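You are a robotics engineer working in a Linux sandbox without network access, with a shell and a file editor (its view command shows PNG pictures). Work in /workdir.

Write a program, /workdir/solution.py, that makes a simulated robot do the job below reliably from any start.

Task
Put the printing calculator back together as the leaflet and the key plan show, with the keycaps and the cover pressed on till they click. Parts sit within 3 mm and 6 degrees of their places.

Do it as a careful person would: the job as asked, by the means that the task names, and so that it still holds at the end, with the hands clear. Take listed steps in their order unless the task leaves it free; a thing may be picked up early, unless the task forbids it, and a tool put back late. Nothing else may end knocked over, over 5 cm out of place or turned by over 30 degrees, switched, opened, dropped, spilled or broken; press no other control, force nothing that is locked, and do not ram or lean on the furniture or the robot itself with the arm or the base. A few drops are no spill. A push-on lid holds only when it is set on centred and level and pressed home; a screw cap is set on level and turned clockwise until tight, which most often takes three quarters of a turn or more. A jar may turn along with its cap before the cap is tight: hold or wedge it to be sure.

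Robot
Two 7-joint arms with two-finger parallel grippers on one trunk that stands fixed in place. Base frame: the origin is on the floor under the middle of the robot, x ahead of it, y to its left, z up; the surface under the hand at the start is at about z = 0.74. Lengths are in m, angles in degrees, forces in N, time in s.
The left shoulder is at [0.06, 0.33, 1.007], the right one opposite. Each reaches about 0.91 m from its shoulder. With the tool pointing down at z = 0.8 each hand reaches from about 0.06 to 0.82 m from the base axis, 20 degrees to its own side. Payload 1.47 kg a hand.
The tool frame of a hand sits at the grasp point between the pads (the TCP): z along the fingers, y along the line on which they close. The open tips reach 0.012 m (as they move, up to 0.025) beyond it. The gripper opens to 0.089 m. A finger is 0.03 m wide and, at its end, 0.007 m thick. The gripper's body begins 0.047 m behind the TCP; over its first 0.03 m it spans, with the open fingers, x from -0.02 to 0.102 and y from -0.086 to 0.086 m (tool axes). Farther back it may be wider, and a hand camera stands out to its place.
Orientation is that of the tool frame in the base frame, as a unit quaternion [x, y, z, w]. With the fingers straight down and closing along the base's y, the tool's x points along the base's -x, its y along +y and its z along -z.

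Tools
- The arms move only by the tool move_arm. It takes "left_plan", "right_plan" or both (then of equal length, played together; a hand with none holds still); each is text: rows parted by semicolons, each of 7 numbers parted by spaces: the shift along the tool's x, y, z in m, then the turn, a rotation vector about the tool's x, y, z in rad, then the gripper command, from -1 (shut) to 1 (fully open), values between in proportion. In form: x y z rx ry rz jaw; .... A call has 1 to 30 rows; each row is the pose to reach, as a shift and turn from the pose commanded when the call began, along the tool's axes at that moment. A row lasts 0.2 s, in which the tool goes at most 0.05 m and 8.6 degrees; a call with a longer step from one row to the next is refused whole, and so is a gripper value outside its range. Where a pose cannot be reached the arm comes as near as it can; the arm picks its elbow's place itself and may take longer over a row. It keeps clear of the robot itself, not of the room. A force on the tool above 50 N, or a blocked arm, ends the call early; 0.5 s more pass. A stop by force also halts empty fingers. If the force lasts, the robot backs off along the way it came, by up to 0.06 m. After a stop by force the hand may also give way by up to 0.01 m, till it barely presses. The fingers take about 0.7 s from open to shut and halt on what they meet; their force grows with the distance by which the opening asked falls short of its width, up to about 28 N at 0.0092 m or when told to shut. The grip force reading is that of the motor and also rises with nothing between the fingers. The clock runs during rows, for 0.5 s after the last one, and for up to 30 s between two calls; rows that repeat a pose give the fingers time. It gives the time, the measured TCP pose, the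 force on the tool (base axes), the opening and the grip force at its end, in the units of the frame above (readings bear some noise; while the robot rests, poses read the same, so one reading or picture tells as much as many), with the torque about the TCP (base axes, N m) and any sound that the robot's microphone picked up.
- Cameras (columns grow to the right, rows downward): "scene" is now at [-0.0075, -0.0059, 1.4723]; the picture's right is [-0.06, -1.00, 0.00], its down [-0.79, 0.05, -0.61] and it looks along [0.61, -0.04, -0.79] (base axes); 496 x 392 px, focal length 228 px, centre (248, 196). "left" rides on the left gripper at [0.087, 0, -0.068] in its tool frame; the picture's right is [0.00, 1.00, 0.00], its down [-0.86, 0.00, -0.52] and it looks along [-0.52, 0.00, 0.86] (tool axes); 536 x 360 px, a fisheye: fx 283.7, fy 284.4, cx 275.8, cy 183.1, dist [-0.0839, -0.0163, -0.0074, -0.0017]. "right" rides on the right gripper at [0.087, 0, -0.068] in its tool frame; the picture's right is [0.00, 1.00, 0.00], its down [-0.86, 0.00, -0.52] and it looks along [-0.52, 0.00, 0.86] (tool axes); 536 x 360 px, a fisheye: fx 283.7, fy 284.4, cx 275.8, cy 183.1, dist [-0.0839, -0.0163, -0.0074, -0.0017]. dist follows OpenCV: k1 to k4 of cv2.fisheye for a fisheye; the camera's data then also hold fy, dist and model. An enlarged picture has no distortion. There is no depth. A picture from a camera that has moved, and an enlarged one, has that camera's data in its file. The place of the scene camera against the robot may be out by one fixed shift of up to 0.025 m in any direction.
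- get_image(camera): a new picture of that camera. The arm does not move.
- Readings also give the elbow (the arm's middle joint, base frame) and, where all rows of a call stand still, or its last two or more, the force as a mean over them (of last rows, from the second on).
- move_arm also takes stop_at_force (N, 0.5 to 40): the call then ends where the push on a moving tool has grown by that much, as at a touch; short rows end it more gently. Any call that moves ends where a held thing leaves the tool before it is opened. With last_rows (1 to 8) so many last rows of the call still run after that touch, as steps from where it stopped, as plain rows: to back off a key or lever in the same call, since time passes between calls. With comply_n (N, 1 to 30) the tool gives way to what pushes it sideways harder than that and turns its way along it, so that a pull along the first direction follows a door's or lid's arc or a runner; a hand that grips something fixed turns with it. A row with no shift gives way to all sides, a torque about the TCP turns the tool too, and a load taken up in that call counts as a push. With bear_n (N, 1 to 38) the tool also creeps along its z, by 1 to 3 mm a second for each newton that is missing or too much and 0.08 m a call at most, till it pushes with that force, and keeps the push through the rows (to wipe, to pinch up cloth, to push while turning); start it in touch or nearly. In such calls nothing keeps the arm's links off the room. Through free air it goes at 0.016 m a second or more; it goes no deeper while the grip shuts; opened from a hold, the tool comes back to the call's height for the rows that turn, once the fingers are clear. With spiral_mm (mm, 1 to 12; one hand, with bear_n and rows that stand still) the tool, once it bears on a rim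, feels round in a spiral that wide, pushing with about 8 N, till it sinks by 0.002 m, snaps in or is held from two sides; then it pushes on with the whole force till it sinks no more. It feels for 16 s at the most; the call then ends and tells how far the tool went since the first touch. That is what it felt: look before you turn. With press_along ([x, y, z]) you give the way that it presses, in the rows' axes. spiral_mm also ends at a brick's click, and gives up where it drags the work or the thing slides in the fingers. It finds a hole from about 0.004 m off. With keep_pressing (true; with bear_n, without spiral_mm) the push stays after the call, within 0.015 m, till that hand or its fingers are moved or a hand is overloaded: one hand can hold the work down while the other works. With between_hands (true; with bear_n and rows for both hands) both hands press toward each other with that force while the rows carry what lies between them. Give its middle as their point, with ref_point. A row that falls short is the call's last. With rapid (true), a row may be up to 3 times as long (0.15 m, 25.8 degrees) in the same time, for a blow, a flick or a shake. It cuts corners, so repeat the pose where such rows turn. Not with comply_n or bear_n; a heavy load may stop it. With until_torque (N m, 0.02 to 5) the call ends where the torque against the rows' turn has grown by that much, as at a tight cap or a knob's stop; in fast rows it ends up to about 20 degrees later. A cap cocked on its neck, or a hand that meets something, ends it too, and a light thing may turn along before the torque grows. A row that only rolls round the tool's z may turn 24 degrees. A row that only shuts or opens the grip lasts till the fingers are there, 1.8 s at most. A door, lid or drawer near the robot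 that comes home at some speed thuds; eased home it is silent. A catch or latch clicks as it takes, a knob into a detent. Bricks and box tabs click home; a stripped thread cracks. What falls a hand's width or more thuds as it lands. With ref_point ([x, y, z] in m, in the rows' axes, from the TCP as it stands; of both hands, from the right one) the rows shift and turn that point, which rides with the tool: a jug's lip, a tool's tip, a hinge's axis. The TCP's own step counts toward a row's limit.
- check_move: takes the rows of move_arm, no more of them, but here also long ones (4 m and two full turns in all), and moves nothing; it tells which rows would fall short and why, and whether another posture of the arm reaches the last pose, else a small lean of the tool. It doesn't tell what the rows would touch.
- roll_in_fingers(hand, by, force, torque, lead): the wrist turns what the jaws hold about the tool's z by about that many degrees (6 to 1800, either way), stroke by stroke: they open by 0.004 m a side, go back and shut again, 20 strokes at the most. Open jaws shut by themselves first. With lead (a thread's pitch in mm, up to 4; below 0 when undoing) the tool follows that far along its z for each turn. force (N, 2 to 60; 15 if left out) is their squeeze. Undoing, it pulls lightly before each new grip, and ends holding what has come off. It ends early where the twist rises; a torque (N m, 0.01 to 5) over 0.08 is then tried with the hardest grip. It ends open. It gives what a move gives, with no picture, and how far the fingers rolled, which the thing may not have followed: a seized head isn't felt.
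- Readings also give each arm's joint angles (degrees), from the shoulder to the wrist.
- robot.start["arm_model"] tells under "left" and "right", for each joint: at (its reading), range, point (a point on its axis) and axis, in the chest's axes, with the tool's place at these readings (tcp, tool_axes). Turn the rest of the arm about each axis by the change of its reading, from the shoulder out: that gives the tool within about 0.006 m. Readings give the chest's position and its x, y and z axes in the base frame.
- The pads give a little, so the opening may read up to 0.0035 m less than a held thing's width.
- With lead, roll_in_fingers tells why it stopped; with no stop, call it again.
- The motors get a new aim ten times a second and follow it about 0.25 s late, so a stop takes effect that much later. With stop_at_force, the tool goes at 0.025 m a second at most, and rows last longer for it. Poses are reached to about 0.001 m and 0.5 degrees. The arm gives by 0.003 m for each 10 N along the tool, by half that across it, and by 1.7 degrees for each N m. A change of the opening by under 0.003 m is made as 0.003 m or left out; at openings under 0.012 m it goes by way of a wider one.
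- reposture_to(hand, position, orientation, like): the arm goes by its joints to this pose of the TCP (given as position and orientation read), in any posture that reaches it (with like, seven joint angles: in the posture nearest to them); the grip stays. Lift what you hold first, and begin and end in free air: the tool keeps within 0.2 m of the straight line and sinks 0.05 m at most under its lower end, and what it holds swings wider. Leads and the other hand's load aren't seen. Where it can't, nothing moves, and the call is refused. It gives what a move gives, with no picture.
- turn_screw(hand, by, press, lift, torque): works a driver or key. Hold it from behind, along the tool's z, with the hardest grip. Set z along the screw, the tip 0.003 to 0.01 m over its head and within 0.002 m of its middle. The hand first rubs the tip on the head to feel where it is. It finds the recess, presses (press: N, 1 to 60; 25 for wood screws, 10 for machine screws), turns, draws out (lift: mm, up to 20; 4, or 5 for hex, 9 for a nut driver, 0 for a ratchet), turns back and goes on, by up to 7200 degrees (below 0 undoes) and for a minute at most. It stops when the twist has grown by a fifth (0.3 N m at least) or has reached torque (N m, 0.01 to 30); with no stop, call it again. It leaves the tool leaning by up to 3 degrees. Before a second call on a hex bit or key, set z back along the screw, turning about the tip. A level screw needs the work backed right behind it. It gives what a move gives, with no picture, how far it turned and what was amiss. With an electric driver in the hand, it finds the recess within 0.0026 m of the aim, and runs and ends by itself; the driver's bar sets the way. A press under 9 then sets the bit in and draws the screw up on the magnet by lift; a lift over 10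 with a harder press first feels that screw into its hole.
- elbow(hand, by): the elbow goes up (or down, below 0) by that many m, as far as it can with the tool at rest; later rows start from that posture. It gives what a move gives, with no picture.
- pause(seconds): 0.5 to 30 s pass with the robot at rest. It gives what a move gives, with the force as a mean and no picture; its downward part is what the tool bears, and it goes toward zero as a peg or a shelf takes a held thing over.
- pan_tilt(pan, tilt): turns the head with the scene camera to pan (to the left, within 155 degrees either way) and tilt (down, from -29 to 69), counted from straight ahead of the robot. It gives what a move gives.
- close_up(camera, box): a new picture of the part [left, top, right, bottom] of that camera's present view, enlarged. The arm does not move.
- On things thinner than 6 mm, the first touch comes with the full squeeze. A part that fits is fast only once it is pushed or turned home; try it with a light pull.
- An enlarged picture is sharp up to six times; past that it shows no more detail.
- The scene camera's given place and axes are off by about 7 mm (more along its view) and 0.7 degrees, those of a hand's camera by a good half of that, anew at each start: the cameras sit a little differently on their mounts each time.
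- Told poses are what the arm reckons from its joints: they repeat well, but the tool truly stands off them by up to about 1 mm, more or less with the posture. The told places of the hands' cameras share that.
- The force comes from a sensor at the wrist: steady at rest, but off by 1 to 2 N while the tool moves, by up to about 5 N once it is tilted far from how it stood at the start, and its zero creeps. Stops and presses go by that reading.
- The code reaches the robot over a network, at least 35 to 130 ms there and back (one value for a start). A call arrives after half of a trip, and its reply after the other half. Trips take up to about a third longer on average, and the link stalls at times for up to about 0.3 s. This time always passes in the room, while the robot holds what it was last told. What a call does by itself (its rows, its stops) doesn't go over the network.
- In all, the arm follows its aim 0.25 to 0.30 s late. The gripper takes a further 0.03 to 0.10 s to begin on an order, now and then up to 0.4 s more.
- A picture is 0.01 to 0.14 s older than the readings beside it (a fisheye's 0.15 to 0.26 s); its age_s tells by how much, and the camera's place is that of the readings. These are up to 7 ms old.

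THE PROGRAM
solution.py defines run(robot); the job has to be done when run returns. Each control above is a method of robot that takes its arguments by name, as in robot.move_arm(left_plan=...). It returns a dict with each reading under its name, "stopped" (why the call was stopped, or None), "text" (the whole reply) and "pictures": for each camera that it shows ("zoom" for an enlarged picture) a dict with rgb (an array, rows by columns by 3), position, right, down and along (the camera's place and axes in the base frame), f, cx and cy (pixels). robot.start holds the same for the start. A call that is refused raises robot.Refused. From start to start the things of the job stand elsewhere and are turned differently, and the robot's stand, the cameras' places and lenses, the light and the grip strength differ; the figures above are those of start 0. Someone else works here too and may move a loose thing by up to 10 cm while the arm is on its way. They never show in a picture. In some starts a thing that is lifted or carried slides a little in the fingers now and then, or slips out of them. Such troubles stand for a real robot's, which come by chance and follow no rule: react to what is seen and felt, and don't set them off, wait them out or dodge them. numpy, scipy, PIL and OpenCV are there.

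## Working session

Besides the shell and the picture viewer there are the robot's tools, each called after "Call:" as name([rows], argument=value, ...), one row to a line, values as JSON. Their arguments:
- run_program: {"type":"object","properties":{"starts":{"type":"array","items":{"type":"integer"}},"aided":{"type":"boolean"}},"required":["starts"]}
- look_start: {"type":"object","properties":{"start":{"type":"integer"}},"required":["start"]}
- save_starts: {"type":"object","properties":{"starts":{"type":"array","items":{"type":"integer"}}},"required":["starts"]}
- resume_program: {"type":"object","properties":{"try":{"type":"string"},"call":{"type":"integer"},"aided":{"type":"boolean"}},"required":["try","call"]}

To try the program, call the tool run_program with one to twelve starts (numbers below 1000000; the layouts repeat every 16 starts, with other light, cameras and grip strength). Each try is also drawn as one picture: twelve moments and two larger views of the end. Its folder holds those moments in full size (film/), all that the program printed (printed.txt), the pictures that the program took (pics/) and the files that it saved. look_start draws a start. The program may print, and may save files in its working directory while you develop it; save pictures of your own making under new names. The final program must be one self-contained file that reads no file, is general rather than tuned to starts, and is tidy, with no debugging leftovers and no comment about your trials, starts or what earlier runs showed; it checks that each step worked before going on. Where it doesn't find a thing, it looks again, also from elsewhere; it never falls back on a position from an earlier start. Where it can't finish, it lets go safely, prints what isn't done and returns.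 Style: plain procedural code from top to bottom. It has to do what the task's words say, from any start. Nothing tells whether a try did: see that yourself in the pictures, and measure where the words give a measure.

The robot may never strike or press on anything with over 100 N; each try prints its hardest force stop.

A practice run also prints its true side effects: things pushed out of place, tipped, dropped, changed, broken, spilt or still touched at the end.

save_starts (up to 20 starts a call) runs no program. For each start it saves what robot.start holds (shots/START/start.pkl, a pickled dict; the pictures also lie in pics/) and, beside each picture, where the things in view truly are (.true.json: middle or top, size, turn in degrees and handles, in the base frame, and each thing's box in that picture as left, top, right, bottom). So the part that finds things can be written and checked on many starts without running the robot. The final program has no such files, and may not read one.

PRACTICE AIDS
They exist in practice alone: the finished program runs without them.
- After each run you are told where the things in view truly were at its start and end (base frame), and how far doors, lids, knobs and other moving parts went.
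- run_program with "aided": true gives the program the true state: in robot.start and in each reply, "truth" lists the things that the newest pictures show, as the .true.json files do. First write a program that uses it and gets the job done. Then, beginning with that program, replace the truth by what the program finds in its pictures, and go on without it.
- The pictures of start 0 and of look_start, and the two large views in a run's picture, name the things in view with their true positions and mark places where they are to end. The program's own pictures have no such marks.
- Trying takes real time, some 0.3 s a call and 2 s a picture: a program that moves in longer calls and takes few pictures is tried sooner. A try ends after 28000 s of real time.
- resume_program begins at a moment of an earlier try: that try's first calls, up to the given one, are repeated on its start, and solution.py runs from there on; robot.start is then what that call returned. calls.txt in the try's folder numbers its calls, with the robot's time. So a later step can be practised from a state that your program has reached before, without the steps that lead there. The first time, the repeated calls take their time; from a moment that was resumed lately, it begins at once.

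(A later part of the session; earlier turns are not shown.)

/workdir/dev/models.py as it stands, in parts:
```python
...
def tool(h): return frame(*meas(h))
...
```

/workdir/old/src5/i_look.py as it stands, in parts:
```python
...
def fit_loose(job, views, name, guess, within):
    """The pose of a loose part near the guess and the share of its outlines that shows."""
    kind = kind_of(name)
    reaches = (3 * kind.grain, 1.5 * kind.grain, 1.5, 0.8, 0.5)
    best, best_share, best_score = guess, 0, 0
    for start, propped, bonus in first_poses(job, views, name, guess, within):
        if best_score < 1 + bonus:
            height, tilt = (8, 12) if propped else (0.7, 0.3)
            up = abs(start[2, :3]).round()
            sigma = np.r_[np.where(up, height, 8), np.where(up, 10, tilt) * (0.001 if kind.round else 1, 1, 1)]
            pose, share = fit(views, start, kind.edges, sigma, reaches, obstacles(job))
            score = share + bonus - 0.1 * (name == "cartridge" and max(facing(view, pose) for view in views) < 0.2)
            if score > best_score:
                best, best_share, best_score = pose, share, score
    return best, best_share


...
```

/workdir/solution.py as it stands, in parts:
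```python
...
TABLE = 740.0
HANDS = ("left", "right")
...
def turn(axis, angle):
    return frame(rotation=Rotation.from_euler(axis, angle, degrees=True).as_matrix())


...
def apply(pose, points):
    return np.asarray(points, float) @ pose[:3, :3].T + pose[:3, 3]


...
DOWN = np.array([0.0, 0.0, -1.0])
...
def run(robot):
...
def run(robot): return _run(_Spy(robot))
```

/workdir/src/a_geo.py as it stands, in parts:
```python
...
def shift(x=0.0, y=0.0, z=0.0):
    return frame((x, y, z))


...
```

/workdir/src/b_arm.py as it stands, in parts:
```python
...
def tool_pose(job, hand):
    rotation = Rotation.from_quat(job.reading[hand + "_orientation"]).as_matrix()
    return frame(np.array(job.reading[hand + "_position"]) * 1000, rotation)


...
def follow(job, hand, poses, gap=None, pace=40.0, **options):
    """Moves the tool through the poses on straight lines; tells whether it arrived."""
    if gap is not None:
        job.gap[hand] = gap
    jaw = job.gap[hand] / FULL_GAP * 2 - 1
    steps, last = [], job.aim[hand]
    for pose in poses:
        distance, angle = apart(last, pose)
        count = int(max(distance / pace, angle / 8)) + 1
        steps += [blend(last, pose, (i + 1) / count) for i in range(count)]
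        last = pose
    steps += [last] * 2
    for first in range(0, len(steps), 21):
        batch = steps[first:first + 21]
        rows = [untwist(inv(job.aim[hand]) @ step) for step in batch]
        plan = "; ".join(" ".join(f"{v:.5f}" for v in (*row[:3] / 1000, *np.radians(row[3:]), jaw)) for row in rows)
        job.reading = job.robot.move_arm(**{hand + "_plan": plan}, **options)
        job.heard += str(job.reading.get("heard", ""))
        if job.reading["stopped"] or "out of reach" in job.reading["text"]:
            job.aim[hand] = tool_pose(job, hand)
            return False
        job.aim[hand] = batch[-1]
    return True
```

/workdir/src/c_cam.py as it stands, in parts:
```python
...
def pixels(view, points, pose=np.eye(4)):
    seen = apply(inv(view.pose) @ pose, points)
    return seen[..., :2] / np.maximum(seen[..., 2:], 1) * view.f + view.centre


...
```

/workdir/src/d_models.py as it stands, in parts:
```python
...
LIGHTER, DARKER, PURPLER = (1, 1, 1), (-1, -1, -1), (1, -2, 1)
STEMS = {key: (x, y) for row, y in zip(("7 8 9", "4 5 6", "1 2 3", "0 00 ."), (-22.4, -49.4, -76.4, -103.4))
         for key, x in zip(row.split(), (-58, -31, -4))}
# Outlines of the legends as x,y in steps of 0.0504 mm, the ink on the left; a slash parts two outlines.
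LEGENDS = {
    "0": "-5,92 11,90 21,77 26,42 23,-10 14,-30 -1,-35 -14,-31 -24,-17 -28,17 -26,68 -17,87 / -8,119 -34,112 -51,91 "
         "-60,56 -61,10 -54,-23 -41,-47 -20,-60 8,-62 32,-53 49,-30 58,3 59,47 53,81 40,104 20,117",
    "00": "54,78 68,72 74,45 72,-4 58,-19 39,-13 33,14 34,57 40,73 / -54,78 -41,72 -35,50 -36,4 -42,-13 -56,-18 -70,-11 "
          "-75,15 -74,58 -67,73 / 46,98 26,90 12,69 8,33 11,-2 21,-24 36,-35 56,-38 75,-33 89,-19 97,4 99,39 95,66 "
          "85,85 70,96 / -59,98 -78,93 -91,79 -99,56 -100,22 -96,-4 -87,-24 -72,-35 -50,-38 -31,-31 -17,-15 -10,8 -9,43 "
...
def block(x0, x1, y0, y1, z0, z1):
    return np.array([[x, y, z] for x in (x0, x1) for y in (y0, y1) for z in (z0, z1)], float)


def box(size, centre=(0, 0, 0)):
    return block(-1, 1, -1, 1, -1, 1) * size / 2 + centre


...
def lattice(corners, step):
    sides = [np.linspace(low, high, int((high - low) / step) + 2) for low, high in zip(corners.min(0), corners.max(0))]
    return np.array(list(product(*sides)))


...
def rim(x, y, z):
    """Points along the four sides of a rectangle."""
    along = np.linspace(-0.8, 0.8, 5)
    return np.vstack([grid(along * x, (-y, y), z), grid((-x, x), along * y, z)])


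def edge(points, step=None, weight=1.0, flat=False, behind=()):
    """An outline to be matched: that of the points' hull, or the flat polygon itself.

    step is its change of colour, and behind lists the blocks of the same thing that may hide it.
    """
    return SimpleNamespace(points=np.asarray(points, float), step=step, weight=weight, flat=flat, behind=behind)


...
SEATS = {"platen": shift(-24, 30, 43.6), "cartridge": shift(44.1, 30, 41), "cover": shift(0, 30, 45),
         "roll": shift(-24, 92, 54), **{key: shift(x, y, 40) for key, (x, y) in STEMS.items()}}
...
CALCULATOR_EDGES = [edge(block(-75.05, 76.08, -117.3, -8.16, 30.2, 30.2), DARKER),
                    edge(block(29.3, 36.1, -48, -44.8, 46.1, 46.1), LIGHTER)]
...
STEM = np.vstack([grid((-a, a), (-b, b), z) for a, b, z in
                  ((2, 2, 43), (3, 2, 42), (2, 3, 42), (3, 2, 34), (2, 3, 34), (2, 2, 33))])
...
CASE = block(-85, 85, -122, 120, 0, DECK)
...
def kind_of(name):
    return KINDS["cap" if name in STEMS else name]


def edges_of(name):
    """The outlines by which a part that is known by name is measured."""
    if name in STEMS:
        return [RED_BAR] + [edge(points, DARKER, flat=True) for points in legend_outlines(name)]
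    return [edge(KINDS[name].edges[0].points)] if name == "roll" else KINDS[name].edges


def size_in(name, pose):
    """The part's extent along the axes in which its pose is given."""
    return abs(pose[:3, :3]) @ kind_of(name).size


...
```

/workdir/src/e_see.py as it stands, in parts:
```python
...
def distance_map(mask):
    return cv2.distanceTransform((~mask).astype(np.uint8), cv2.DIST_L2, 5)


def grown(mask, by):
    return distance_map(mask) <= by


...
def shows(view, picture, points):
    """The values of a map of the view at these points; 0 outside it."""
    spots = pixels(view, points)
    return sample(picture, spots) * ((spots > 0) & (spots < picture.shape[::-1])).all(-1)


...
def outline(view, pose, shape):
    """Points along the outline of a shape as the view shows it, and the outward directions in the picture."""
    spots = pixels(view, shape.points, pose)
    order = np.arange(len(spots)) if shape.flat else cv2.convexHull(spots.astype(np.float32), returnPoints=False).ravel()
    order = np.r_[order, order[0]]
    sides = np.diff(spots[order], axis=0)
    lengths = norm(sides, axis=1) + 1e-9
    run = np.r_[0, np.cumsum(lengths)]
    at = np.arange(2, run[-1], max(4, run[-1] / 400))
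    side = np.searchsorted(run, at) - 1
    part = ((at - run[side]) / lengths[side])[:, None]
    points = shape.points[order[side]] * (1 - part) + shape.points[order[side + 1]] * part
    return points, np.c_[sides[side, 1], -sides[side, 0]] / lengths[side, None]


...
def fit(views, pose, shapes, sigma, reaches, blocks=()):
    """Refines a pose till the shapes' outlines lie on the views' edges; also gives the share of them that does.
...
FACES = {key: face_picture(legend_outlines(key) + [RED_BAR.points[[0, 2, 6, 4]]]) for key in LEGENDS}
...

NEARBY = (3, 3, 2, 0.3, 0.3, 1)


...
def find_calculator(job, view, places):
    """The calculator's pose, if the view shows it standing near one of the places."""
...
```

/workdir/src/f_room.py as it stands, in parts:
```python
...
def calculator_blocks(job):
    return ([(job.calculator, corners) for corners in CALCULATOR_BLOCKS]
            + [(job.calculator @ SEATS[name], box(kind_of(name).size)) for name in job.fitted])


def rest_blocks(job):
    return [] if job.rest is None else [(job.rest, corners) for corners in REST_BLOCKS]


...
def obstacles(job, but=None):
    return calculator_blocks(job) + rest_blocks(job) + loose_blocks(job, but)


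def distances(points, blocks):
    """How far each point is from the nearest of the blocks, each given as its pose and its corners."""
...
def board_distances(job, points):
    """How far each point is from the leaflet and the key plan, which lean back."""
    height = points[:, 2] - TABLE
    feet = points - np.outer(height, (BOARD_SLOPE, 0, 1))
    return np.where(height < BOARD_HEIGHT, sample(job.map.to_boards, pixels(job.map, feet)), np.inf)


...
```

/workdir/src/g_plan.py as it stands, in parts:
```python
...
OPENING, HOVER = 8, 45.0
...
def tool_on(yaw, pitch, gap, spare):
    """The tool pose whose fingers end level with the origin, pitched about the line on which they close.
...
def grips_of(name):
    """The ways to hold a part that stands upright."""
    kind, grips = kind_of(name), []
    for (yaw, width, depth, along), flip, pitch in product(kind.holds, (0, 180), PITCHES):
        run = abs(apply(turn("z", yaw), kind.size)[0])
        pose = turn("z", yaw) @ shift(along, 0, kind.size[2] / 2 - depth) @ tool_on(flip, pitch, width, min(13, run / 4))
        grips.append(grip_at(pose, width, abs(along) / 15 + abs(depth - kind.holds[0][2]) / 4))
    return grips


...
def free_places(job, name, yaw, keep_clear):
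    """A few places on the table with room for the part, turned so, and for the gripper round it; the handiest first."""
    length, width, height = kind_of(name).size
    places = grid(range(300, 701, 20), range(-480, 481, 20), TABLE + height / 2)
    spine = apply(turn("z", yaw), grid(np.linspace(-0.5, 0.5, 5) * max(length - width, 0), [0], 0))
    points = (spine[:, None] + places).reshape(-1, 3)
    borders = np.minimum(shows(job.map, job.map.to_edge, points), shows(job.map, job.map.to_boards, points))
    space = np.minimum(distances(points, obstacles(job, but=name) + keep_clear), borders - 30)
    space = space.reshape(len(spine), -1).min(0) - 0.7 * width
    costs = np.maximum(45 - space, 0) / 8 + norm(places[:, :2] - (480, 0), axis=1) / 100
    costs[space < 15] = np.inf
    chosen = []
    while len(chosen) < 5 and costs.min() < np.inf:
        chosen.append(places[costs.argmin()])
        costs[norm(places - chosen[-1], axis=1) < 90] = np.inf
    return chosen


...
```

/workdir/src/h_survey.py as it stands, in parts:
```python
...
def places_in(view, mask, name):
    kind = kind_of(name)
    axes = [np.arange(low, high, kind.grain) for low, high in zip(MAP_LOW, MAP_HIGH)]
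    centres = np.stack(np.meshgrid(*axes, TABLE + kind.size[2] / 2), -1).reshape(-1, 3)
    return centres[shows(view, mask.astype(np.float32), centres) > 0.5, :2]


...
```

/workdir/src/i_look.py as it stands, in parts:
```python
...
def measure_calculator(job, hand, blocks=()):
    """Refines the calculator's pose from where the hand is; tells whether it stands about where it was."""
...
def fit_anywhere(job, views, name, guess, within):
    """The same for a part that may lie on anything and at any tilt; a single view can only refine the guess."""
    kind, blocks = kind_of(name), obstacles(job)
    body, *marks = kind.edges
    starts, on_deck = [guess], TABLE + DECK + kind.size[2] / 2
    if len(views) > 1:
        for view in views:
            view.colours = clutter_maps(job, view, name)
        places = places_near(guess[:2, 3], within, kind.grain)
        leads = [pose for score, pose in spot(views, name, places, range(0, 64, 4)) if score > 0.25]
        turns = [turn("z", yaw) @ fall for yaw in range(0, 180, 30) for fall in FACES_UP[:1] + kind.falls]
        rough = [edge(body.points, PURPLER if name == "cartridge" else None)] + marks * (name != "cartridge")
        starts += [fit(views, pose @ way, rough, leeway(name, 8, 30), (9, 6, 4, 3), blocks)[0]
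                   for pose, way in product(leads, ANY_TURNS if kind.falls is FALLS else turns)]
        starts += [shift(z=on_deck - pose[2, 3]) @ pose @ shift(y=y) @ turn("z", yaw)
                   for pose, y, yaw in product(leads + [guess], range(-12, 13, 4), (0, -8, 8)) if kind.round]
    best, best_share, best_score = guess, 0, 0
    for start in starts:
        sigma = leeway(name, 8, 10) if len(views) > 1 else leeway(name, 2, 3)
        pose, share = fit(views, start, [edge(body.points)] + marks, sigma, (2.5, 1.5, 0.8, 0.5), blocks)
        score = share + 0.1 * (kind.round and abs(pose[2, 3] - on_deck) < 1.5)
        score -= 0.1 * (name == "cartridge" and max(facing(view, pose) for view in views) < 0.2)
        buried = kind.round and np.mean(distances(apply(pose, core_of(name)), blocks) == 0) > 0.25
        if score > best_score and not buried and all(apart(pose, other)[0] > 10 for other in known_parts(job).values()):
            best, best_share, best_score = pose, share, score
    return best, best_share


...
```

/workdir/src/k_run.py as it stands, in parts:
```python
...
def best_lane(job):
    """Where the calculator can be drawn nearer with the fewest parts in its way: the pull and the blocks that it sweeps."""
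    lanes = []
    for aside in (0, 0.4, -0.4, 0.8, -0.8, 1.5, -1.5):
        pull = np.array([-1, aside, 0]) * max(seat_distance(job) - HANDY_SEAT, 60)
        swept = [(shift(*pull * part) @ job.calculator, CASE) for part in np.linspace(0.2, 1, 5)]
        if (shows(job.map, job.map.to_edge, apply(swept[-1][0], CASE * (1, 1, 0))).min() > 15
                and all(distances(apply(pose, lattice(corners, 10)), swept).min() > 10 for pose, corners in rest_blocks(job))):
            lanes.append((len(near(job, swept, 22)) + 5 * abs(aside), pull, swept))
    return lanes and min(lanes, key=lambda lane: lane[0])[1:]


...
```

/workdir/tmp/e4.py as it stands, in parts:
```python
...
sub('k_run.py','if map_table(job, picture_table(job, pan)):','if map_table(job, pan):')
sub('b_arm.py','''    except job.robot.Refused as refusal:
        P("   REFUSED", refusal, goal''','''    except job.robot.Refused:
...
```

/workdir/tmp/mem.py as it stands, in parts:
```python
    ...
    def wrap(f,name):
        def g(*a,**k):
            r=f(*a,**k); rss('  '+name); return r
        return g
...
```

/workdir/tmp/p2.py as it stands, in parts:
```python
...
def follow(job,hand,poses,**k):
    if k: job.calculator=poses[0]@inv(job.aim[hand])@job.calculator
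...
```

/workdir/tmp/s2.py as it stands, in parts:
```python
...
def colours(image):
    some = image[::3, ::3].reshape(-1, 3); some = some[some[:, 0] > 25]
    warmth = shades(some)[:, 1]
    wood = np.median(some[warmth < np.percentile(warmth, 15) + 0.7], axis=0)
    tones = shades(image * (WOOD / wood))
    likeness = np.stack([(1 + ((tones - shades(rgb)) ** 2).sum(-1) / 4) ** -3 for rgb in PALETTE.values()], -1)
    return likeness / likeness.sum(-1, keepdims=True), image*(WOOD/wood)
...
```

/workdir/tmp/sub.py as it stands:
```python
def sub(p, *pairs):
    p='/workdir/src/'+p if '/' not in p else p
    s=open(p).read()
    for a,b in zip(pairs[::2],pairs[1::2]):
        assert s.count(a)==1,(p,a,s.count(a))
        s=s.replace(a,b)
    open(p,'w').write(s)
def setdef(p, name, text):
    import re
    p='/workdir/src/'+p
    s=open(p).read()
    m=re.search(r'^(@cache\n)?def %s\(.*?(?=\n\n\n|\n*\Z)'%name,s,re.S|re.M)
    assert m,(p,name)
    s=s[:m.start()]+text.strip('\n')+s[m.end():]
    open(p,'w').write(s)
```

```bash
cd /workdir && python - <<'E'
exec(open('tmp/sub.py').read())
setdef('j_hands.py','lower','''
def lower(job, hand, tool, force, pace=2.0):
    """Lowers the tool to this pose unless it touches something; gives the height by which it stays above it."""
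    def short():
        return tool_pose(job, hand)[2, 3] - tool[2, 3]

    if follow(job, hand, [tool], pace=pace, stop_at_force=force) and short() > 1.5:
        follow(job, hand, [shift(z=-short()) @ tool], pace=pace, stop_at_force=force)
    if short() < -0.7:
        follow(job, hand, [shift(z=-short()) @ job.aim[hand]], pace=pace)
    return short()
''')
E
sed -n '/===== 0 1/,/===== 00 0/p' runs/029_start83/out.txt | grep -v 'calc share' | cut -c1-150 | awk '/\[#/{gsub(/[^0-9]/,"",$1); printf "%s ", $1; next} {print}' | head -90
```

```text
===== 0 1 837.3
   calculator found 0.93048128342246
   rest 0.7471122145652771
survey: kept ['.', '00'] leads [('cap', [544.0, 187.0])]
134    spotted 1.0082714557647705
   located cap 1 share 1.00 [545.17 184.78 747.45   0.    -0.    40.21] off [ 1.17 -2.22 -0.05] up [0. 0. 1.]
135    read socket 0.99 facing [-1.]
   direct inf aside 13.840266672558947 tumbled True
   plan 0 left cost 13.8 [-18.51   0.   -22.24  54.13  -0.   171.67] [540.  48.] [357. -34.] [500. -60. 749.]
   spotted 0.6366981863975525
   located 0 1 share 0.78 [542.73 183.56 745.65  -3.68   4.6   43.17] off [-2.44 -1.22 -1.79] up [-0.1  -0.03  0.99]
136    read socket 0.92 facing [-0.57]
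===== 0 2 864.8
   calculator found 0.929368029739777
   rest 0.7591647505760193
survey: kept ['.', '0', '00'] leads []
137    direct inf aside inf tumbled True
   plan 0 left cost 2.1 [ -8.97   0.   -25.5  -15.69  -0.   179.32] [418.  61.] [479.  -6.] [500.  -60.  747.5]
   spotted 0.9643921852111816
   located 0 1 share 0.91 [545.11 185.51 747.55  -0.02  -0.01  40.6 ] off [2.38 1.95 1.9 ] up [ 0. -0.  1.]
138    read socket 0.98 facing [-0.84]
   down short -0.3 l t 892.2 err [ 0.19 -0.25 -0.26] 0.28 F [0.0, 0.8, 0.2] gap 0.0257    q 
   shut l t 894.7 err [ 0.19 -0.25 -0.06] 0.28 F [0.1, 0.7, 0.5] gap 0.0182    q 
   lifted l t 897.5 err [-0.21 -0.05 -0.06] 0.28 F [-0.2, 1.1, 0.1] gap 0.0182    q 
   put down l t 903.5 err [-0.39  0.16 -0.34] 0.14 F [0.2, 0.9, 0.2] gap 0.0182    q 
   set down l t 906.9 err [-0.19  0.06  0.36] 0.14 F [0.1, 0.9, 0.4] gap 0.0182    q 
   spotted 1.0124880075454712
   located 0 1 share 0.92 [499.55 -59.16 747.71  71.41 165.22  -0.01] off [-0.45  0.84  0.21] up [-0.  0. -1.]
139    read socket 0.99 facing [-0.88]
   direct inf aside 13.630912561458743 tumbled True
   plan 0 right cost 13.6 [ -0.   -20.74 -20.01 -42.89  42.89  82.39] [293.  52.] [593. -29.] [500. -60. 749.]
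   spotted 1.0215492248535156
   located 0 1 share 1.00 [499.13 -57.07 747.73  71.44 165.2    0.  ] off [-0.43  2.09  0.02] up [-0.  0. -1.]
140    read socket 0.99 facing [-0.99]
   down short -0.1 r t 937.7 err [ 0.19 -0.82 -0.14] 0.11 F [-1.1, 3.0, 0.4] gap 0.0261    q 
   shut r t 940.1 err [ 0.19 -0.82  0.06] 0.11 F [-1.1, 2.8, 0.3] gap 0.0182    q 
   lifted r t 942.9 err [-0.21 -0.52  0.46] 0.11 F [-1.1, 2.8, 0.0] gap 0.0182    q 
   put down r t 949.9 err [-0.36 -0.8  -0.36] 0.28 F [0.7, 0.7, 1.4] gap 0.0182    q 
   set down r t 953.4 err [-0.46  0.1   0.04] 0.28 F [0.6, 0.5, 1.5] gap 0.0182    q 
   spotted 0.6119744777679443
   located 0 1 share 0.71 [499.48 -59.22 749.33 -70.45 -67.42  67.43] off [-0.52  0.78  0.33] up [-0. -1.  0.]
141    read socket 0.95 facing [-0.88]
   direct inf aside 13.818397492634869 tumbled True
   plan 0 right cost 13.8 [  -0.    -18.51   22.24 -107.28  107.28   33.83] [310. -83.] [590. -30.] [500.  -60.  747.5]
   spotted 0.899365246295929
   located 0 1 share 1.00 [499.81 -58.65 749.5  -70.13 -67.85  67.91] off [0.33 0.57 0.17] up [-0. -1.  0.]
142    read 0 0.80 facing [0.16]
===== 0 3 964.4
   calculator found 0.9312267657992565
   rest 0.74349045753479
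survey: kept ['.', '0', '00'] leads []
143    direct inf aside 13.70078664510569 tumbled True
   plan 0 right cost 13.7 [  18.51    0.     22.24 -171.67   -0.     54.13] [309. -82.] [598. -25.] [500.  -60.  747.5]
   spotted 0.844990074634552
   located 0 1 share 1.00 [499.93 -58.82 749.59  -1.37 -89.93  -1.35] off [ 0.12 -0.17  0.09] up [ 1. -0.  0.]
144    read 0 0.80 facing [0.16]
   down short 0.2 r t 987.0 err [-0.22  0.04  0.17] 0.23 F [-1.1, 2.8, 0.9] gap 0.0244    q 
   shut r t 989.9 err [-0.32  0.04  0.27] 0.23 F [-1.0, 2.9, 1.0] gap 0.0182    q 
   lifted r t 992.7 err [-0.12 -0.16 -0.63] 0.23 F [-1.0, 2.9, 0.7] gap 0.0182    q 
   REFUSED [518.74 -58.71 900.  ] [ 24.  46.   0.  61.   0. 106.  28.] [82.8, 21.4, -23.3, 135.1, 85.2, -39.8, -29.6]
   REFUSED [518.74 -58.71 900.  ] [ 24.  46.   0.  61.   0. 106.  28.] [25.0, 64.7, 23.1, 32.4, 162.6, -93.8, -134.7]
   put down r t 998.2 err [0. 0. 0.] 0.00 F [0.0, 0.9, 1.2] gap 0.0182  REACH  q 
      AT [504.4 -58.9 900.4] [25.3, 65.9, 23.4, 30.1, 162.4, -95.2, -135.1] None time: 998.2 | left_position: [0.2299, 0.5799, 1.0101] | left_orientat
      (stop [])
===== 0 4 1007.8
   calculator found 0.9330855018587361
   rest 0.7506845593452454
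survey: kept ['.', '00'] leads [('cap', [494.0, -59.0])]
145    spotted 1.0214989185333252
   located cap 1 share 1.00 [495.6  -59.38 747.47  -0.     0.    82.28] off [ 1.1  -0.38 -0.03] up [-0.  0.  1.]
146    read 0 0.99 facing [1.]
   plan 0 right cost 1.9 [ -0.    -8.    22.58 127.28 127.28  -0.  ] [432.  51.] [589. -49.] [550.23 129.32 786.75]
   spotted 1.0276771783828735
   located 0 1 share 0.98 [495.05 -59.2  747.84   0.02  -0.01  -7.72] off [-0.55  0.19  0.37] up [0. 0. 1.]
147    read 0 0.99 facing [0.86]
   down short 0.2 r t 1036.3 err [-0.17 -0.37  0.18] 0.12 F [-0.2, 1.2, 1.2] gap 0.0261    q 
   shut r t 1038.7 err [-0.17 -0.37  0.18] 0.12 F [-0.2, 1.2, 1.2] gap 0.0182    q 
   lifted r t 1041.5 err [-0.17 -0.17  0.28] 0.12 F [-0.1, 1.2, 1.0] gap 0.0182    q 
   arrived r t 1048.1 err [-0.49 -0.78  0.39] 0.27 F [-0.2, 1.1, 1.1] gap 0.0182    q 
   held 0 share 1.00 (0.0, 0.0) change [-0.33 -1.2  -0.49 -0.16  0.37 -0.  ]
148 149    held 0 share 1.00 (0.0, 0.0) change [ 0.34 -0.02 -0.53 -0.02  0.12 -0.07]
150 151    trial [0. 0.] short 0.3 r t 1053.8 err [ 0.18 -0.4   0.26] 0.41 F [-0.3, 1.3, 1.1] gap 0.0182    q 
   held 0 share 1.00 (0.0, 0.0) change [ 0.37  0.03 -0.31 -0.02  0.17  0.  ]
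152 153    seated 0 share 1.00 [-0.22  0.03  1.34 -0.67  0.02  0.34] False 0.0
154 155       (stop [])
   press 20 at 1.4 r t 1065.0 err [0. 0. 0.] 0.00 F [-0.8, 0.1, 2.7] gap 0.0 STOP  snap q 
===== 00 0 1069.2
```

```bash
cd /workdir; cat src/c_cam.py src/h_survey.py; cat build.sh; ./build.sh final; awk 'length>120' solution.py | wc -l; awk 'length>130' solution.py | cut -c1-60; python -m pyflakes --version; python -m pylint --version 2>&1 | head -1; wc solution.py
```

```text
# ---------------------------------------------------------------- pictures

WOOD = np.array([150.0, 103.0, 58.0])


def camera_pose(picture):
    axes = Rotation.from_matrix(np.c_[picture["right"], picture["down"], picture["along"]]).as_matrix()
    return frame(np.array(picture["position"]) * 1000, axes)


def lens_pixels(lens, points):
    """Where points, given in the camera's frame, lie in its whole picture."""
    x, y, z = points.T
    aside = np.hypot(x, y) + 1e-9
    angle = np.arctan2(aside, z)
    bent = angle * np.polyval(np.r_[lens["dist"][::-1], 1], angle ** 2) if "dist" in lens else np.tan(angle)
    return np.c_[x, y] * (lens["f"] * bent / aside)[:, None] + (lens["cx"], lens["cy"])


def close_up(job, camera, points):
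    """An enlarged picture that holds the points, with the camera's pose and the blocks of the gripper in front of it."""
    lens = job.lens[camera]
    told = tool_pose(job, camera) @ job.seat[camera] if camera in HANDS else camera_pose(lens)
    seen = apply(inv(told @ job.mount[camera]), points)
    seen[:, 2] = np.maximum(seen[:, 2], norm(seen[:, :2], axis=1) / 0.9)
    spots = lens_pixels(lens, seen)
    size = np.array(lens["rgb"].shape[1::-1])
    low, high = np.clip(spots.min(0), 0, size), np.clip(spots.max(0), 0, size)
    half = np.clip(high - low, size[0] / 6, size) / 2
    middle = np.clip((low + high) / 2, half, size - half)
    reply = job.robot.close_up(camera=camera, box=[int(v) for v in np.r_[middle - half, middle + half]])
    picture = reply["pictures"]["zoom"]
    return SimpleNamespace(told=camera_pose(picture), pose=camera_pose(picture) @ job.mount[camera], f=picture["f"],
                           centre=np.array([picture["cx"], picture["cy"]]),
                           image=cv2.GaussianBlur(picture["rgb"].astype(np.float32), (0, 0), 0.8),
                           gripper=own_gripper(job, camera) if camera in HANDS else [])


def pixels(view, points, pose=np.eye(4)):
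    seen = apply(inv(view.pose) @ pose, points)
    return seen[..., :2] / np.maximum(seen[..., 2:], 1) * view.f + view.centre


def sample(image, spots):
    count = spots.size // 2
    sheet = np.resize((spots - 0.5).astype(np.float32), (count // 512 + 1, 512, 2))
    values = cv2.remap(image, sheet, None, cv2.INTER_LINEAR, borderMode=cv2.BORDER_REPLICATE)
    return values.reshape(-1, *image.shape[2:])[:count].reshape(spots.shape[:-1] + image.shape[2:])


def projection(view):
    """The matrix that takes a direction from the camera to its column and row in the view's image."""
    return np.c_[np.eye(3, 2) * view.f, (*view.centre - 0.5, 1)] @ view.pose[:3, :3].T


def top_view(views, low, high):
    """The views, all taken from one point, redrawn as one that looks straight down on a rectangle of the table.

    Each of its pixels spans a millimetre; ground tells where they lie.
    """
    eye = views[0].pose[:3, 3]
    x, y = np.meshgrid(np.float32(np.arange(low[0], high[0]) + 0.5), np.float32(np.arange(high[1], low[1], -1) - 0.5))
    top = SimpleNamespace(pose=shift(*eye) @ turn("x", 180), f=eye[2] - TABLE, gripper=views[0].gripper,
                          centre=np.array([eye[0] - low[0], high[1] - eye[1]]),
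                          ground=np.dstack([x, y, np.full_like(x, TABLE)]), image=np.zeros((*x.shape, 3), np.float32))
    best = np.zeros_like(x)
    for view in views:
        warp = projection(top) @ inv(projection(view))
        border = np.pad(np.zeros(np.subtract(view.image.shape[:2], 2), bool), 1, constant_values=True)
        inside = cv2.warpPerspective(distance_map(border), warp, x.shape[::-1])
        blurred = cv2.GaussianBlur(view.image, (0, 0), 0.4 * view.f / norm(eye - (x.mean(), y.mean(), TABLE)))
        np.copyto(top.image, cv2.warpPerspective(blurred, warp, x.shape[::-1]), where=(inside > best)[..., None])
        best = np.maximum(best, inside)
    top.seen, top.colours = best > 0, colour_maps(top.image)
    return top


# ---------------------------------------------------------------- the table as the scene camera shows it

MAP_LOW, MAP_HIGH, FARTHEST = (220, -680), (1040, 620), 950


def places_in(view, mask, name):
    kind = kind_of(name)
    axes = [np.arange(low, high, kind.grain) for low, high in zip(MAP_LOW, MAP_HIGH)]
    centres = np.stack(np.meshgrid(*axes, TABLE + kind.size[2] / 2), -1).reshape(-1, 3)
    return centres[shows(view, mask.astype(np.float32), centres) > 0.5, :2]


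def picture_table(job, pan):
    for hand in HANDS:
        park(job, hand)
    job.robot.pan_tilt(pan=pan, tilt=52)
    job.lens["scene"] = job.robot.get_image(camera="scene")["pictures"]["scene"]
    return [close_up(job, "scene", block(x0, x1, y, y + 440, TABLE, TABLE + 50))
            for x0, x1 in ((240, 580), (580, 1020)) for y in (-670, -250, 170)]


def find_rest(top, taken):
    """The pose of the wooden rest, which shows by the shaded sides of its pegs and rails; None if it doesn't."""
    green = top.image[..., 1]
    shade = np.clip((cv2.medianBlur(green.astype(np.uint8), 15) / (green + 1) - 1.03) / 0.1, 0, 1)
    shade *= ~grown(shrunk(taken, 4), 12) & (top.to_edge > 25) & (top.ground[..., 0] < FARTHEST)
    top.colours["shade"] = cv2.GaussianBlur(shade.astype(np.float32), (0, 0), 1.5)
    busy = cv2.GaussianBlur(top.colours["shade"], (0, 0), 35)
    found = spot([top], "rest", places_in(top, busy > 0.35 * busy.max(), "rest"))
    P("   rest", found and found[0][0])  # DBG
    return found[0][1] if found and found[0][0] > 0.15 else None


def map_table(job, pan):
    """Notes where the table, the calculator, the boards and the rest are, with the head turned by pan.

    Gives the view from above, with the islands where parts may lie; None if the calculator doesn't show.
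    """
    top = top_view(picture_table(job, pan), MAP_LOW, MAP_HIGH)
    wood = (top.colours["wood"] > 0.5) & top.seen
    bare = top.ground[shrunk(wood, 12)][::7]
    table = grown(covered(top, [(np.eye(4), np.vstack([bare, bare * (0, 1, 1) + (MAP_HIGH[0], 0, 0)]))]), 12)
    top.to_edge = distance_map(~table)
    pose = find_calculator(job, top, places_in(top, grown(cv2.blur(top.colours["blue"], (9, 9)) > 0.6, 120), "calculator"))
    if pose is None and (job.map is None or fit_calculator(job, top, job.calculator, NEARBY, (3, 2, 1, 0.6))[1] < 0.4):
        return None
    if pose is not None and (np.array(apart(pose, job.calculator)) > (8, 1.5)).any():
        job.calculator = pose
    solid = table & ~wood & ~grown(covered(top, calculator_blocks(job)), 3)
    core = grown(shrunk(table & ~grown(shrunk(~solid, 7), 7), 48), 48)
    top.boards = shrunk(core, 25) | grown(core, 25) & solid & (top.colours["slate"] < 0.3)
    top.islands = solid & ~top.boards & (top.to_edge > 8) & (top.ground[..., 0] < FARTHEST)
    rest = find_rest(top, solid | ~table | covered(top, calculator_blocks(job)))
    job.rest = job.rest if rest is None else rest
    job.map = SimpleNamespace(pose=top.pose, f=top.f, centre=top.centre, to_edge=top.to_edge, to_boards=distance_map(top.boards))
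    return top


def leads_in(view, mask, names):
    """Where loose parts of these kinds seem to lie within the mask: a list of kinds and poses."""
    leads = []
    for name in names:
        for score, pose in spot([view], name, places_in(view, mask, name), most=14 if name == "cap" else 1):
            if score > 0.45:
                leads.append((name, pose))
                mask = mask & ~covered(view, [(pose, box(kind_of(name).size + 4))])
    return leads


#!/bin/bash
# build.sh [final] : concatenates src into solution.py
cd /workdir
if [ "$1" = final ]; then cat src/[a-w]_*.py | grep -v '# DBG$' > solution.py; else cat src/[a-w]_*.py dev/dbg.py > solution.py; fi
python -c "compile(open('solution.py').read(),'s','exec')" && wc -l solution.py
1836 solution.py
36
        follow(job, hand, [shift(*way.stroke) @ job.aim[hand
python3.13: No module named pylint
 1836 11393 87103 solution.py
python3.13: No module named pyflakes
```

```bash
cd /workdir && for f in src/[a-w]_*.py; do awk -v f=$f 'length>120 && !/# DBG$/ {print f":"FNR": "$0}' $f; done | sed 's/^src\///'
```

```text
c_cam.py:21:     """An enlarged picture that holds the points, with the camera's pose and the blocks of the gripper in front of it."""
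d_models.py:11:     "00": "54,78 68,72 74,45 72,-4 58,-19 39,-13 33,14 34,57 40,73 / -54,78 -41,72 -35,50 -36,4 -42,-13 -56,-18 -70,-11 "
d_models.py:13:           "85,85 70,96 / -59,98 -78,93 -91,79 -99,56 -100,22 -96,-4 -87,-24 -72,-35 -50,-38 -31,-31 -17,-15 -10,8 -9,43 "
d_models.py:86:     outlines = [np.array([point.split(",") for point in text.split()], float) * 0.0504 for text in LEGENDS[key].split("/")]
d_models.py:106:         size=np.array([85, 16, 16]), period=180, grain=2.0, rim=15, free=0, clear=0.64, round=True, clicks=False, falls=[],
d_models.py:113:         size=np.array([26, 30, 22]), period=180, grain=1.5, rim=8, free=0, clear=0.8, round=False, clicks=False, falls=FALLS,
d_models.py:118:         size=np.array([150, 56, 28.6]), period=360, grain=3.0, rim=5.5, free=1.5, clear=0.75, round=False, clicks=True, falls=[],
d_models.py:125:         size=np.array([57, 48, 48]), period=180, grain=2.5, rim=18, free=0, clear=0.72, round=True, clicks=False, falls=FALLS[4:],
d_models.py:130:         size=np.array([18, 18, 15]), period=90, grain=1.5, rim=10.5, free=7.2, clear=0.88, round=False, clicks=True, falls=FALLS,
e_see.py:84:             shares = [shows(view, picture, centres[:, None] + apply(turn("z", yaw), points)).mean(1) for picture, points in looks]
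e_see.py:116:     order = np.arange(len(spots)) if shape.flat else cv2.convexHull(spots.astype(np.float32), returnPoints=False).ravel()
e_see.py:149:         share = np.clip(strength - 0.6 * peak, 0, None) * (abs(offsets - np.take_along_axis(offsets, best, 1)) < 2) + 1e-9
e_see.py:158:     return np.concatenate([((pixels(view, points, pose) - at) * outward).sum(1) for view, points, at, outward, *_ in sightings])
e_see.py:212:         readings += [(cv2.matchTemplate(ink, picture, cv2.TM_CCOEFF_NORMED).max(), key, yaw) for key, picture in FACES.items()]
e_see.py:223:     shapes = CALCULATOR_EDGES + [edge(STEM + (x, y, 0), LIGHTER) for key, (x, y) in STEMS.items() if key not in job.fitted]
f_room.py:4: GRIPPER_BODY = [block(-26, 26, -54, 54, -85, -47), block(26, 106, -17, 17, -100, -58), block(-58, 50, -54, 54, -250, -85)]
f_room.py:63:     return min(points[:, 2].min() - TABLE, board_distances(job, points).min() - 5, distances(low, blocks).min(initial=99))
g_plan.py:32:         pose = turn("z", yaw) @ shift(along, 0, kind.size[2] / 2 - depth) @ tool_on(flip, pitch, width, min(13, run / 4))
g_plan.py:116:             best = SimpleNamespace(cost=cost, name=name, hand=HANDS[h], grip=grips[g], start=poses[0][i], goal=poses[1][j])
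g_plan.py:216:                 best, best_cost = SimpleNamespace(hand=touch[0], tool=places[0] @ touch[1], stroke=move + roll, move=move), cost
h_survey.py:44:     pose = find_calculator(job, top, places_in(top, grown(cv2.blur(top.colours["blue"], (9, 9)) > 0.6, 120), "calculator"))
h_survey.py:55:     job.map = SimpleNamespace(pose=top.pose, f=top.f, centre=top.centre, to_edge=top.to_edge, to_boards=distance_map(top.boards))
i_look.py:88:     """The pose of a part that lies on the table or the rest near the guess, and the share of its outlines that shows."""
i_look.py:94:     fallen = [pose @ shift(z=(size_in(name, fall) - kind.size)[2] / 2) @ fall for pose in upright for fall in kind.falls]
i_look.py:95:     groups = [([guess], 0.7, 0.3, 0.03), (upright, 0.7, 0.3, 0), (fallen, 0.7, 0.3, -0.05), ([guess] + upright, 8, 12, -0.08)]
i_look.py:101:             pose, share = fit([view], start, kind.edges, sigma, (3 * kind.grain, 1.5 * kind.grain, 1.5, 0.8, 0.5), obstacles(job))
i_look.py:286:             bare = (shows(job.map, job.map.to_edge, top.ground) > 0) & (shows(job.map, job.map.to_boards, top.ground) > 0)
j_hands.py:110:         follow(job, hand, [shift(*way.stroke) @ job.aim[hand]], pace=2.5, bear_n=4, press_along=(DOWN @ way.tool[:3, :3]).tolist())
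j_hands.py:205:     if not (arrived and measure_calculator(job, hand, [(job.calculator @ shift(z=kind.free) @ SEATS[name], box(kind.size))])):
j_hands.py:236:         pose, share = fit([view], shift(z=height) @ seat, edges_of(name), sigma, (2.5, 1.5, 0.8, 0.5), calculator_blocks(job))
k_run.py:9:                           mount={camera: np.eye(4) for camera in HANDS + ("scene",)}, lens=dict(robot.start["pictures"]),
k_run.py:15:         job.shoulder[hand] = (np.array(robot.start["chest position"]) + robot.start["arm_model"][hand]["point"][0]) * 1000
k_run.py:32:     return max(min(norm((job.calculator @ seat)[:2, 3] - job.shoulder[hand][:2]) for hand in HANDS) for seat in SEATS.values())
k_run.py:37:     gaps = {name: distances(apply(pose, lattice(box(kind_of(name).size), 10)), blocks).min() for name, pose in job.loose.items()}
k_run.py:60:     """Where the calculator can be drawn nearer with the fewest parts in its way: the pull and the blocks that it sweeps."""
k_run.py:66:                 and all(distances(apply(pose, lattice(corners, 10)), swept).min() > 10 for pose, corners in rest_blocks(job))):
```

```bash
cd /workdir && python - <<'E'
exec(open('tmp/sub.py').read())
import re, textwrap
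sub('c_cam.py','"""An enlarged picture that holds the points, with the camera\'s pose and the blocks of the gripper in front of it."""','"""An enlarged picture that holds the points, with the camera\'s pose and the gripper\'s blocks in front of it."""')
# legends re-wrapped
ns={}; src=open('src/d_models.py').read()
m=re.search(r'^LEGENDS = \{.*?^\}\n',src,re.S|re.M); exec(m[0],ns)
out='LEGENDS = {\n'
for k,t in ns['LEGENDS'].items():
    head='    "%s": '%k; lines=textwrap.wrap(t,120-len(head)-4,break_on_hyphens=False)
    out+=head+('\n'+' '*len(head)).join('"%s%s"'%(l,' '*(i<len(lines)-1)) for i,l in enumerate(lines))+',\n'
out+='}\n'; n2={}; exec(out,n2); assert n2['LEGENDS']==ns['LEGENDS']
src=src.replace(m[0],out)
src=re.sub(r'(grain=[\d.]+), (rim=[\d.]+, free=[\d.]+, clear=[\d.]+), (round=\w+, clicks=\w+, falls=[^\n]*)',r'\1, \2,\n        \3',src)
open('src/d_models.py','w').write(src)
sub('d_models.py','''    outlines = [np.array([point.split(",") for point in text.split()], float) * 0.0504 for text in LEGENDS[key].split("/")]
    return [np.c_[points[::-1], np.full''','''    outlines = [np.array([point.split(",") for point in text.split()], float) for text in LEGENDS[key].split("/")]
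    return [np.c_[points[::-1] * 0.0504, np.full''')
sub('e_see.py','''            shares = [shows(view, picture, centres[:, None] + apply(turn("z", yaw), points)).mean(1) for picture, points in looks]
            if z:
                around = [apply(turn("z", yaw), rim(''','''            turned = turn("z", yaw)
            shares = [shows(view, tint, centres[:, None] + apply(turned, points)).mean(1) for tint, points in looks]
            if z:
                around = [apply(turned, rim(''',
'''    order = np.arange(len(spots)) if shape.flat else cv2.convexHull(spots.astype(np.float32), returnPoints=False).ravel()''','''    order = np.arange(len(spots)) if shape.flat else cv2.convexHull(np.float32(spots), returnPoints=False).ravel()''',
'''        share = np.clip(strength - 0.6 * peak, 0, None) * (abs(offsets - np.take_along_axis(offsets, best, 1)) < 2) + 1e-9
''','''        near_peak = abs(offsets - np.take_along_axis(offsets, best, 1)) < 2
        share = np.clip(strength - 0.6 * peak, 0, None) * near_peak + 1e-9
''',
'''    return np.concatenate([((pixels(view, points, pose) - at) * outward).sum(1) for view, points, at, outward, *_ in sightings])''','''    return np.concatenate([((pixels(view, points, pose) - at) * outward).sum(1)
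                           for view, points, at, outward, *_ in sightings])''',
'''        readings += [(cv2.matchTemplate(ink, picture, cv2.TM_CCOEFF_NORMED).max(), key, yaw) for key, picture in FACES.items()]''','''        readings += [(cv2.matchTemplate(ink, FACES[key], cv2.TM_CCOEFF_NORMED).max(), key, yaw) for key in FACES]''',
'''    shapes = CALCULATOR_EDGES + [edge(STEM + (x, y, 0), LIGHTER) for key, (x, y) in STEMS.items() if key not in job.fitted]''','''    shapes = CALCULATOR_EDGES + [edge(STEM + (*STEMS[key], 0), LIGHTER) for key in STEMS if key not in job.fitted]''')
sub('f_room.py','''block(26, 106, -17, 17, -100, -58), block(-58''','''block(26, 106, -17, 17, -100, -58),
                block(-58''',
'''    return min(points[:, 2].min() - TABLE, board_distances(job, points).min() - 5, distances(low, blocks).min(initial=99))''','''    return min(points[:, 2].min() - TABLE, board_distances(job, points).min() - 5,
               distances(low, blocks).min(initial=99))''')
sub('g_plan.py','''        run = abs(apply(turn("z", yaw), kind.size)[0])
        pose = turn("z", yaw) @ shift(along, 0, kind.size[2] / 2 - depth) @ tool_on(flip, pitch, width, min(13, run / 4))''','''        spare = min(13, abs(apply(turn("z", yaw), kind.size)[0]) / 4)
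        pose = turn("z", yaw) @ shift(along, 0, kind.size[2] / 2 - depth) @ tool_on(flip, pitch, width, spare)''',
'''grip=grips[g], start=poses[0][i], goal=poses[1][j])''','''grip=grips[g],
                                   start=poses[0][i], goal=poses[1][j])''',
'''                best, best_cost = SimpleNamespace(hand=touch[0], tool=places[0] @ touch[1], stroke=move + roll, move=move), cost''','''                best = SimpleNamespace(hand=touch[0], tool=places[0] @ touch[1], stroke=move + roll, move=move)
                best_cost = cost''')
sub('h_survey.py','''    pose = find_calculator(job, top, places_in(top, grown(cv2.blur(top.colours["blue"], (9, 9)) > 0.6, 120), "calculator"))''','''    blue_keys = cv2.blur(top.colours["blue"], (9, 9)) > 0.6
    pose = find_calculator(job, top, places_in(top, grown(blue_keys, 120), "calculator"))''',
'''centre=top.centre, to_edge=top.to_edge, to_boards=distance_map(top.boards))''','''centre=top.centre,
                              to_edge=top.to_edge, to_boards=distance_map(top.boards))''')
sub('i_look.py','''"""The pose of a part that lies on the table or the rest near the guess, and the share of its outlines that shows."""''','''"""The pose of a part on the table or the rest near the guess, and the share of its outlines that shows."""''',
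'''    fallen = [pose @ shift(z=(size_in(name, fall) - kind.size)[2] / 2) @ fall for pose in upright for fall in kind.falls]
    groups = [([guess], 0.7, 0.3, 0.03), (upright, 0.7, 0.3, 0), (fallen, 0.7, 0.3, -0.05), ([guess] + upright, 8, 12, -0.08)]
''','''    fallen = [pose @ shift(z=(size_in(name, fall) - kind.size)[2] / 2) @ fall
              for pose, fall in product(upright, kind.falls)]
    groups = [([guess], 0.7, 0.3, 0.03), (upright, 0.7, 0.3, 0), (fallen, 0.7, 0.3, -0.05),
              ([guess] + upright, 8, 12, -0.08)]
    reaches = (3 * kind.grain, 1.5 * kind.grain, 1.5, 0.8, 0.5)
''',
'''sigma, (3 * kind.grain, 1.5 * kind.grain, 1.5, 0.8, 0.5), obstacles(job))''','''sigma, reaches, obstacles(job))''',
'''            bare = (shows(job.map, job.map.to_edge, top.ground) > 0) & (shows(job.map, job.map.to_boards, top.ground) > 0)''','''            bare = shows(job.map, np.minimum(job.map.to_edge, job.map.to_boards), top.ground) > 0''')
sub('g_plan.py','''np.minimum(shows(job.map, job.map.to_edge, points), shows(job.map, job.map.to_boards, points))''','''shows(job.map, np.minimum(job.map.to_edge, job.map.to_boards), points)''')
sub('j_hands.py','''        follow(job, hand, [shift(*way.stroke) @ job.aim[hand]], pace=2.5, bear_n=4, press_along=(DOWN @ way.tool[:3, :3]).tolist())''','''        downward = (DOWN @ way.tool[:3, :3]).tolist()
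        follow(job, hand, [shift(*way.stroke) @ job.aim[hand]], pace=2.5, bear_n=4, press_along=downward)''',
'''    if not (arrived and measure_calculator(job, hand, [(job.calculator @ shift(z=kind.free) @ SEATS[name], box(kind.size))])):''','''    part = job.calculator @ shift(z=kind.free) @ SEATS[name], box(kind.size)
    if not (arrived and measure_calculator(job, hand, [part])):''',
'''        pose, share = fit([view], shift(z=height) @ seat, edges_of(name), sigma, (2.5, 1.5, 0.8, 0.5), calculator_blocks(job))''','''        pose, share = fit([view], shift(z=height) @ seat, edges_of(name), sigma, FINE, calculator_blocks(job))''')
sub('i_look.py','sigma, (2.5, 1.5, 0.8, 0.5), blocks)','sigma, FINE, blocks)')
sub('e_see.py','NEARBY = (3, 3, 2, 0.3, 0.3, 1)\n','# For fit: the sigma of a calculator that has not been moved, and the reaches for a pose that is nearly right.\nNEARBY, FINE = (3, 3, 2, 0.3, 0.3, 1), (2.5, 1.5, 0.8, 0.5)\n')
sub('k_run.py','''                          mount={camera: np.eye(4) for camera in HANDS + ("scene",)}, lens=dict(robot.start["pictures"]),
                          map=None, calculator=np.eye(4), rest=None, loose={}, fitted=[], failed=[], silent=set())
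''','''                          mount={camera: np.eye(4) for camera in HANDS + ("scene",)},
                          lens=dict(robot.start["pictures"]), map=None, calculator=np.eye(4), rest=None,
                          loose={}, fitted=[], failed=[], silent=set())
    chest = np.array(robot.start["chest position"])
''',
'''(np.array(robot.start["chest position"]) + robot.start["arm_model"]''','''(chest + robot.start["arm_model"]''',
'''    return max(min(norm((job.calculator @ seat)[:2, 3] - job.shoulder[hand][:2]) for hand in HANDS) for seat in SEATS.values())''','''    return max(min(norm((job.calculator @ seat)[:2, 3] - job.shoulder[hand][:2]) for hand in HANDS)
               for seat in SEATS.values())''',
'''    gaps = {name: distances(apply(pose, lattice(box(kind_of(name).size), 10)), blocks).min() for name, pose in job.loose.items()}''','''    gaps = {name: distances(apply(pose, lattice(box(kind_of(name).size), 10)), blocks).min()
            for name, pose in job.loose.items()}''',
'''"""Where the calculator can be drawn nearer with the fewest parts in its way: the pull and the blocks that it sweeps."""''','''"""Where the calculator can be drawn nearer with the fewest parts in its way: the pull and the blocks swept."""''',
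'''        if (shows(job.map, job.map.to_edge, apply(swept[-1][0], CASE * (1, 1, 0))).min() > 15
                and all(distances(apply(pose, lattice(corners, 10)), swept).min() > 10 for pose, corners in rest_blocks(job))):''','''        from_rest = [distances(apply(pose, lattice(corners, 10)), swept).min() for pose, corners in rest_blocks(job)]
        from_edge = shows(job.map, job.map.to_edge, apply(swept[-1][0], CASE * (1, 1, 0)))
        if min(from_rest, default=np.inf) > 10 and from_edge.min() > 15:''')
E
for f in src/[a-w]_*.py; do awk -v f=$f 'length>120 && !/# DBG$/ {print f":"FNR": "$0}' $f; done
cat > tmp/lint.py <<'E'
import ast,sys,builtins,collections
src=open('/workdir/solution.py').read(); t=ast.parse(src)
top={}
for n in t.body:
    if isinstance(n,ast.FunctionDef):
        if n.name in top: print('dup',n.name)
        top[n.name]=n
    elif isinstance(n,ast.Assign):
        for x in ast.walk(n):
            if isinstance(x,ast.Name) and isinstance(x.ctx,ast.Store) and x.id.isupper(): top[x.id]=n
    elif isinstance(n,(ast.Import,ast.ImportFrom)):
        for a in n.names: top[a.asname or a.name]=n
used=collections.Counter(x.id for x in ast.walk(t) if isinstance(x,ast.Name) and isinstance(x.ctx,ast.Load))
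print('unused top',[k for k in top if not used[k]])
for f in t.body:
    if isinstance(f,ast.FunctionDef):
        st={x.id for x in ast.walk(f) if isinstance(x,ast.Name) and isinstance(x.ctx,ast.Store)}|{x.arg for x in ast.walk(f) if isinstance(x,ast.arg)}|{x.name for x in ast.walk(f) if isinstance(x,(ast.FunctionDef,ast.ExceptHandler)) and x is not f and x.name}
        ld={x.id for x in ast.walk(f) if isinstance(x,ast.Name) and isinstance(x.ctx,ast.Load)}
        if st-ld-{'_'}: print(f.name,'unused',st-ld-{'_'})
        if ld-st-set(top)-set(dir(builtins)): print(f.name,'UNDEFINED',ld-st-set(top)-set(dir(builtins)))
        if st&set(top): print(f.name,'shadows',st&set(top))
E
./build.sh final; python tmp/lint.py; tail -c 200 solution.py | cat -A | tail -4
```

```text
1861 solution.py
unused top []
follow shadows {'plan'}
spot unused {'score'}
outline shadows {'run'}
fit shadows {'reaches'}
fit_calculator shadows {'reaches'}
way_aside unused {'pose'}
fit_on_table shadows {'reaches'}
measure_held shadows {'reaches'}
t in job.fitted]$
    print("Not fitted: " + ", ".join(undone) if undone else "All parts are in their seats.")$
    if job.silent:$
        print("No click heard from: " + ", ".join(sorted(job.silent)))$
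```

```bash
cd /workdir && sed -i 's/\breaches(job/within_reach(job/g' src/*.py && python - <<'E'
exec(open('tmp/sub.py').read())
sub('b_arm.py','plan = "; ".join','text = "; ".join','{hand + "_plan": plan}','{hand + "_plan": text}')
sub('e_see.py','''    run = np.r_[0, np.cumsum(lengths)]
    at = np.arange(2, run[-1], max(4, run[-1] / 400))
    side = np.searchsorted(run, at) - 1
    part = ((at - run[side])''','''    corners = np.r_[0, np.cumsum(lengths)]
    at = np.arange(2, corners[-1], max(4, corners[-1] / 400))
    side = np.searchsorted(corners, at) - 1
    part = ((at - corners[side])''')
sub('g_plan.py','''    return np.where(within_reach(job, hand, tools) & within_reach(job, hand, shift(z=HOVER) @ tools) & (lean < 68), cost, np.inf)''','''    possible = within_reach(job, hand, tools) & within_reach(job, hand, shift(z=HOVER) @ tools) & (lean < 68)
    return np.where(possible, cost, np.inf)''')
E
./build.sh final; python tmp/lint.py; awk 'length>120' solution.py; ./build.sh
```

```text
1862 solution.py
unused top ['run']
spot unused {'score'}
way_aside unused {'pose'}
1943 solution.py
```

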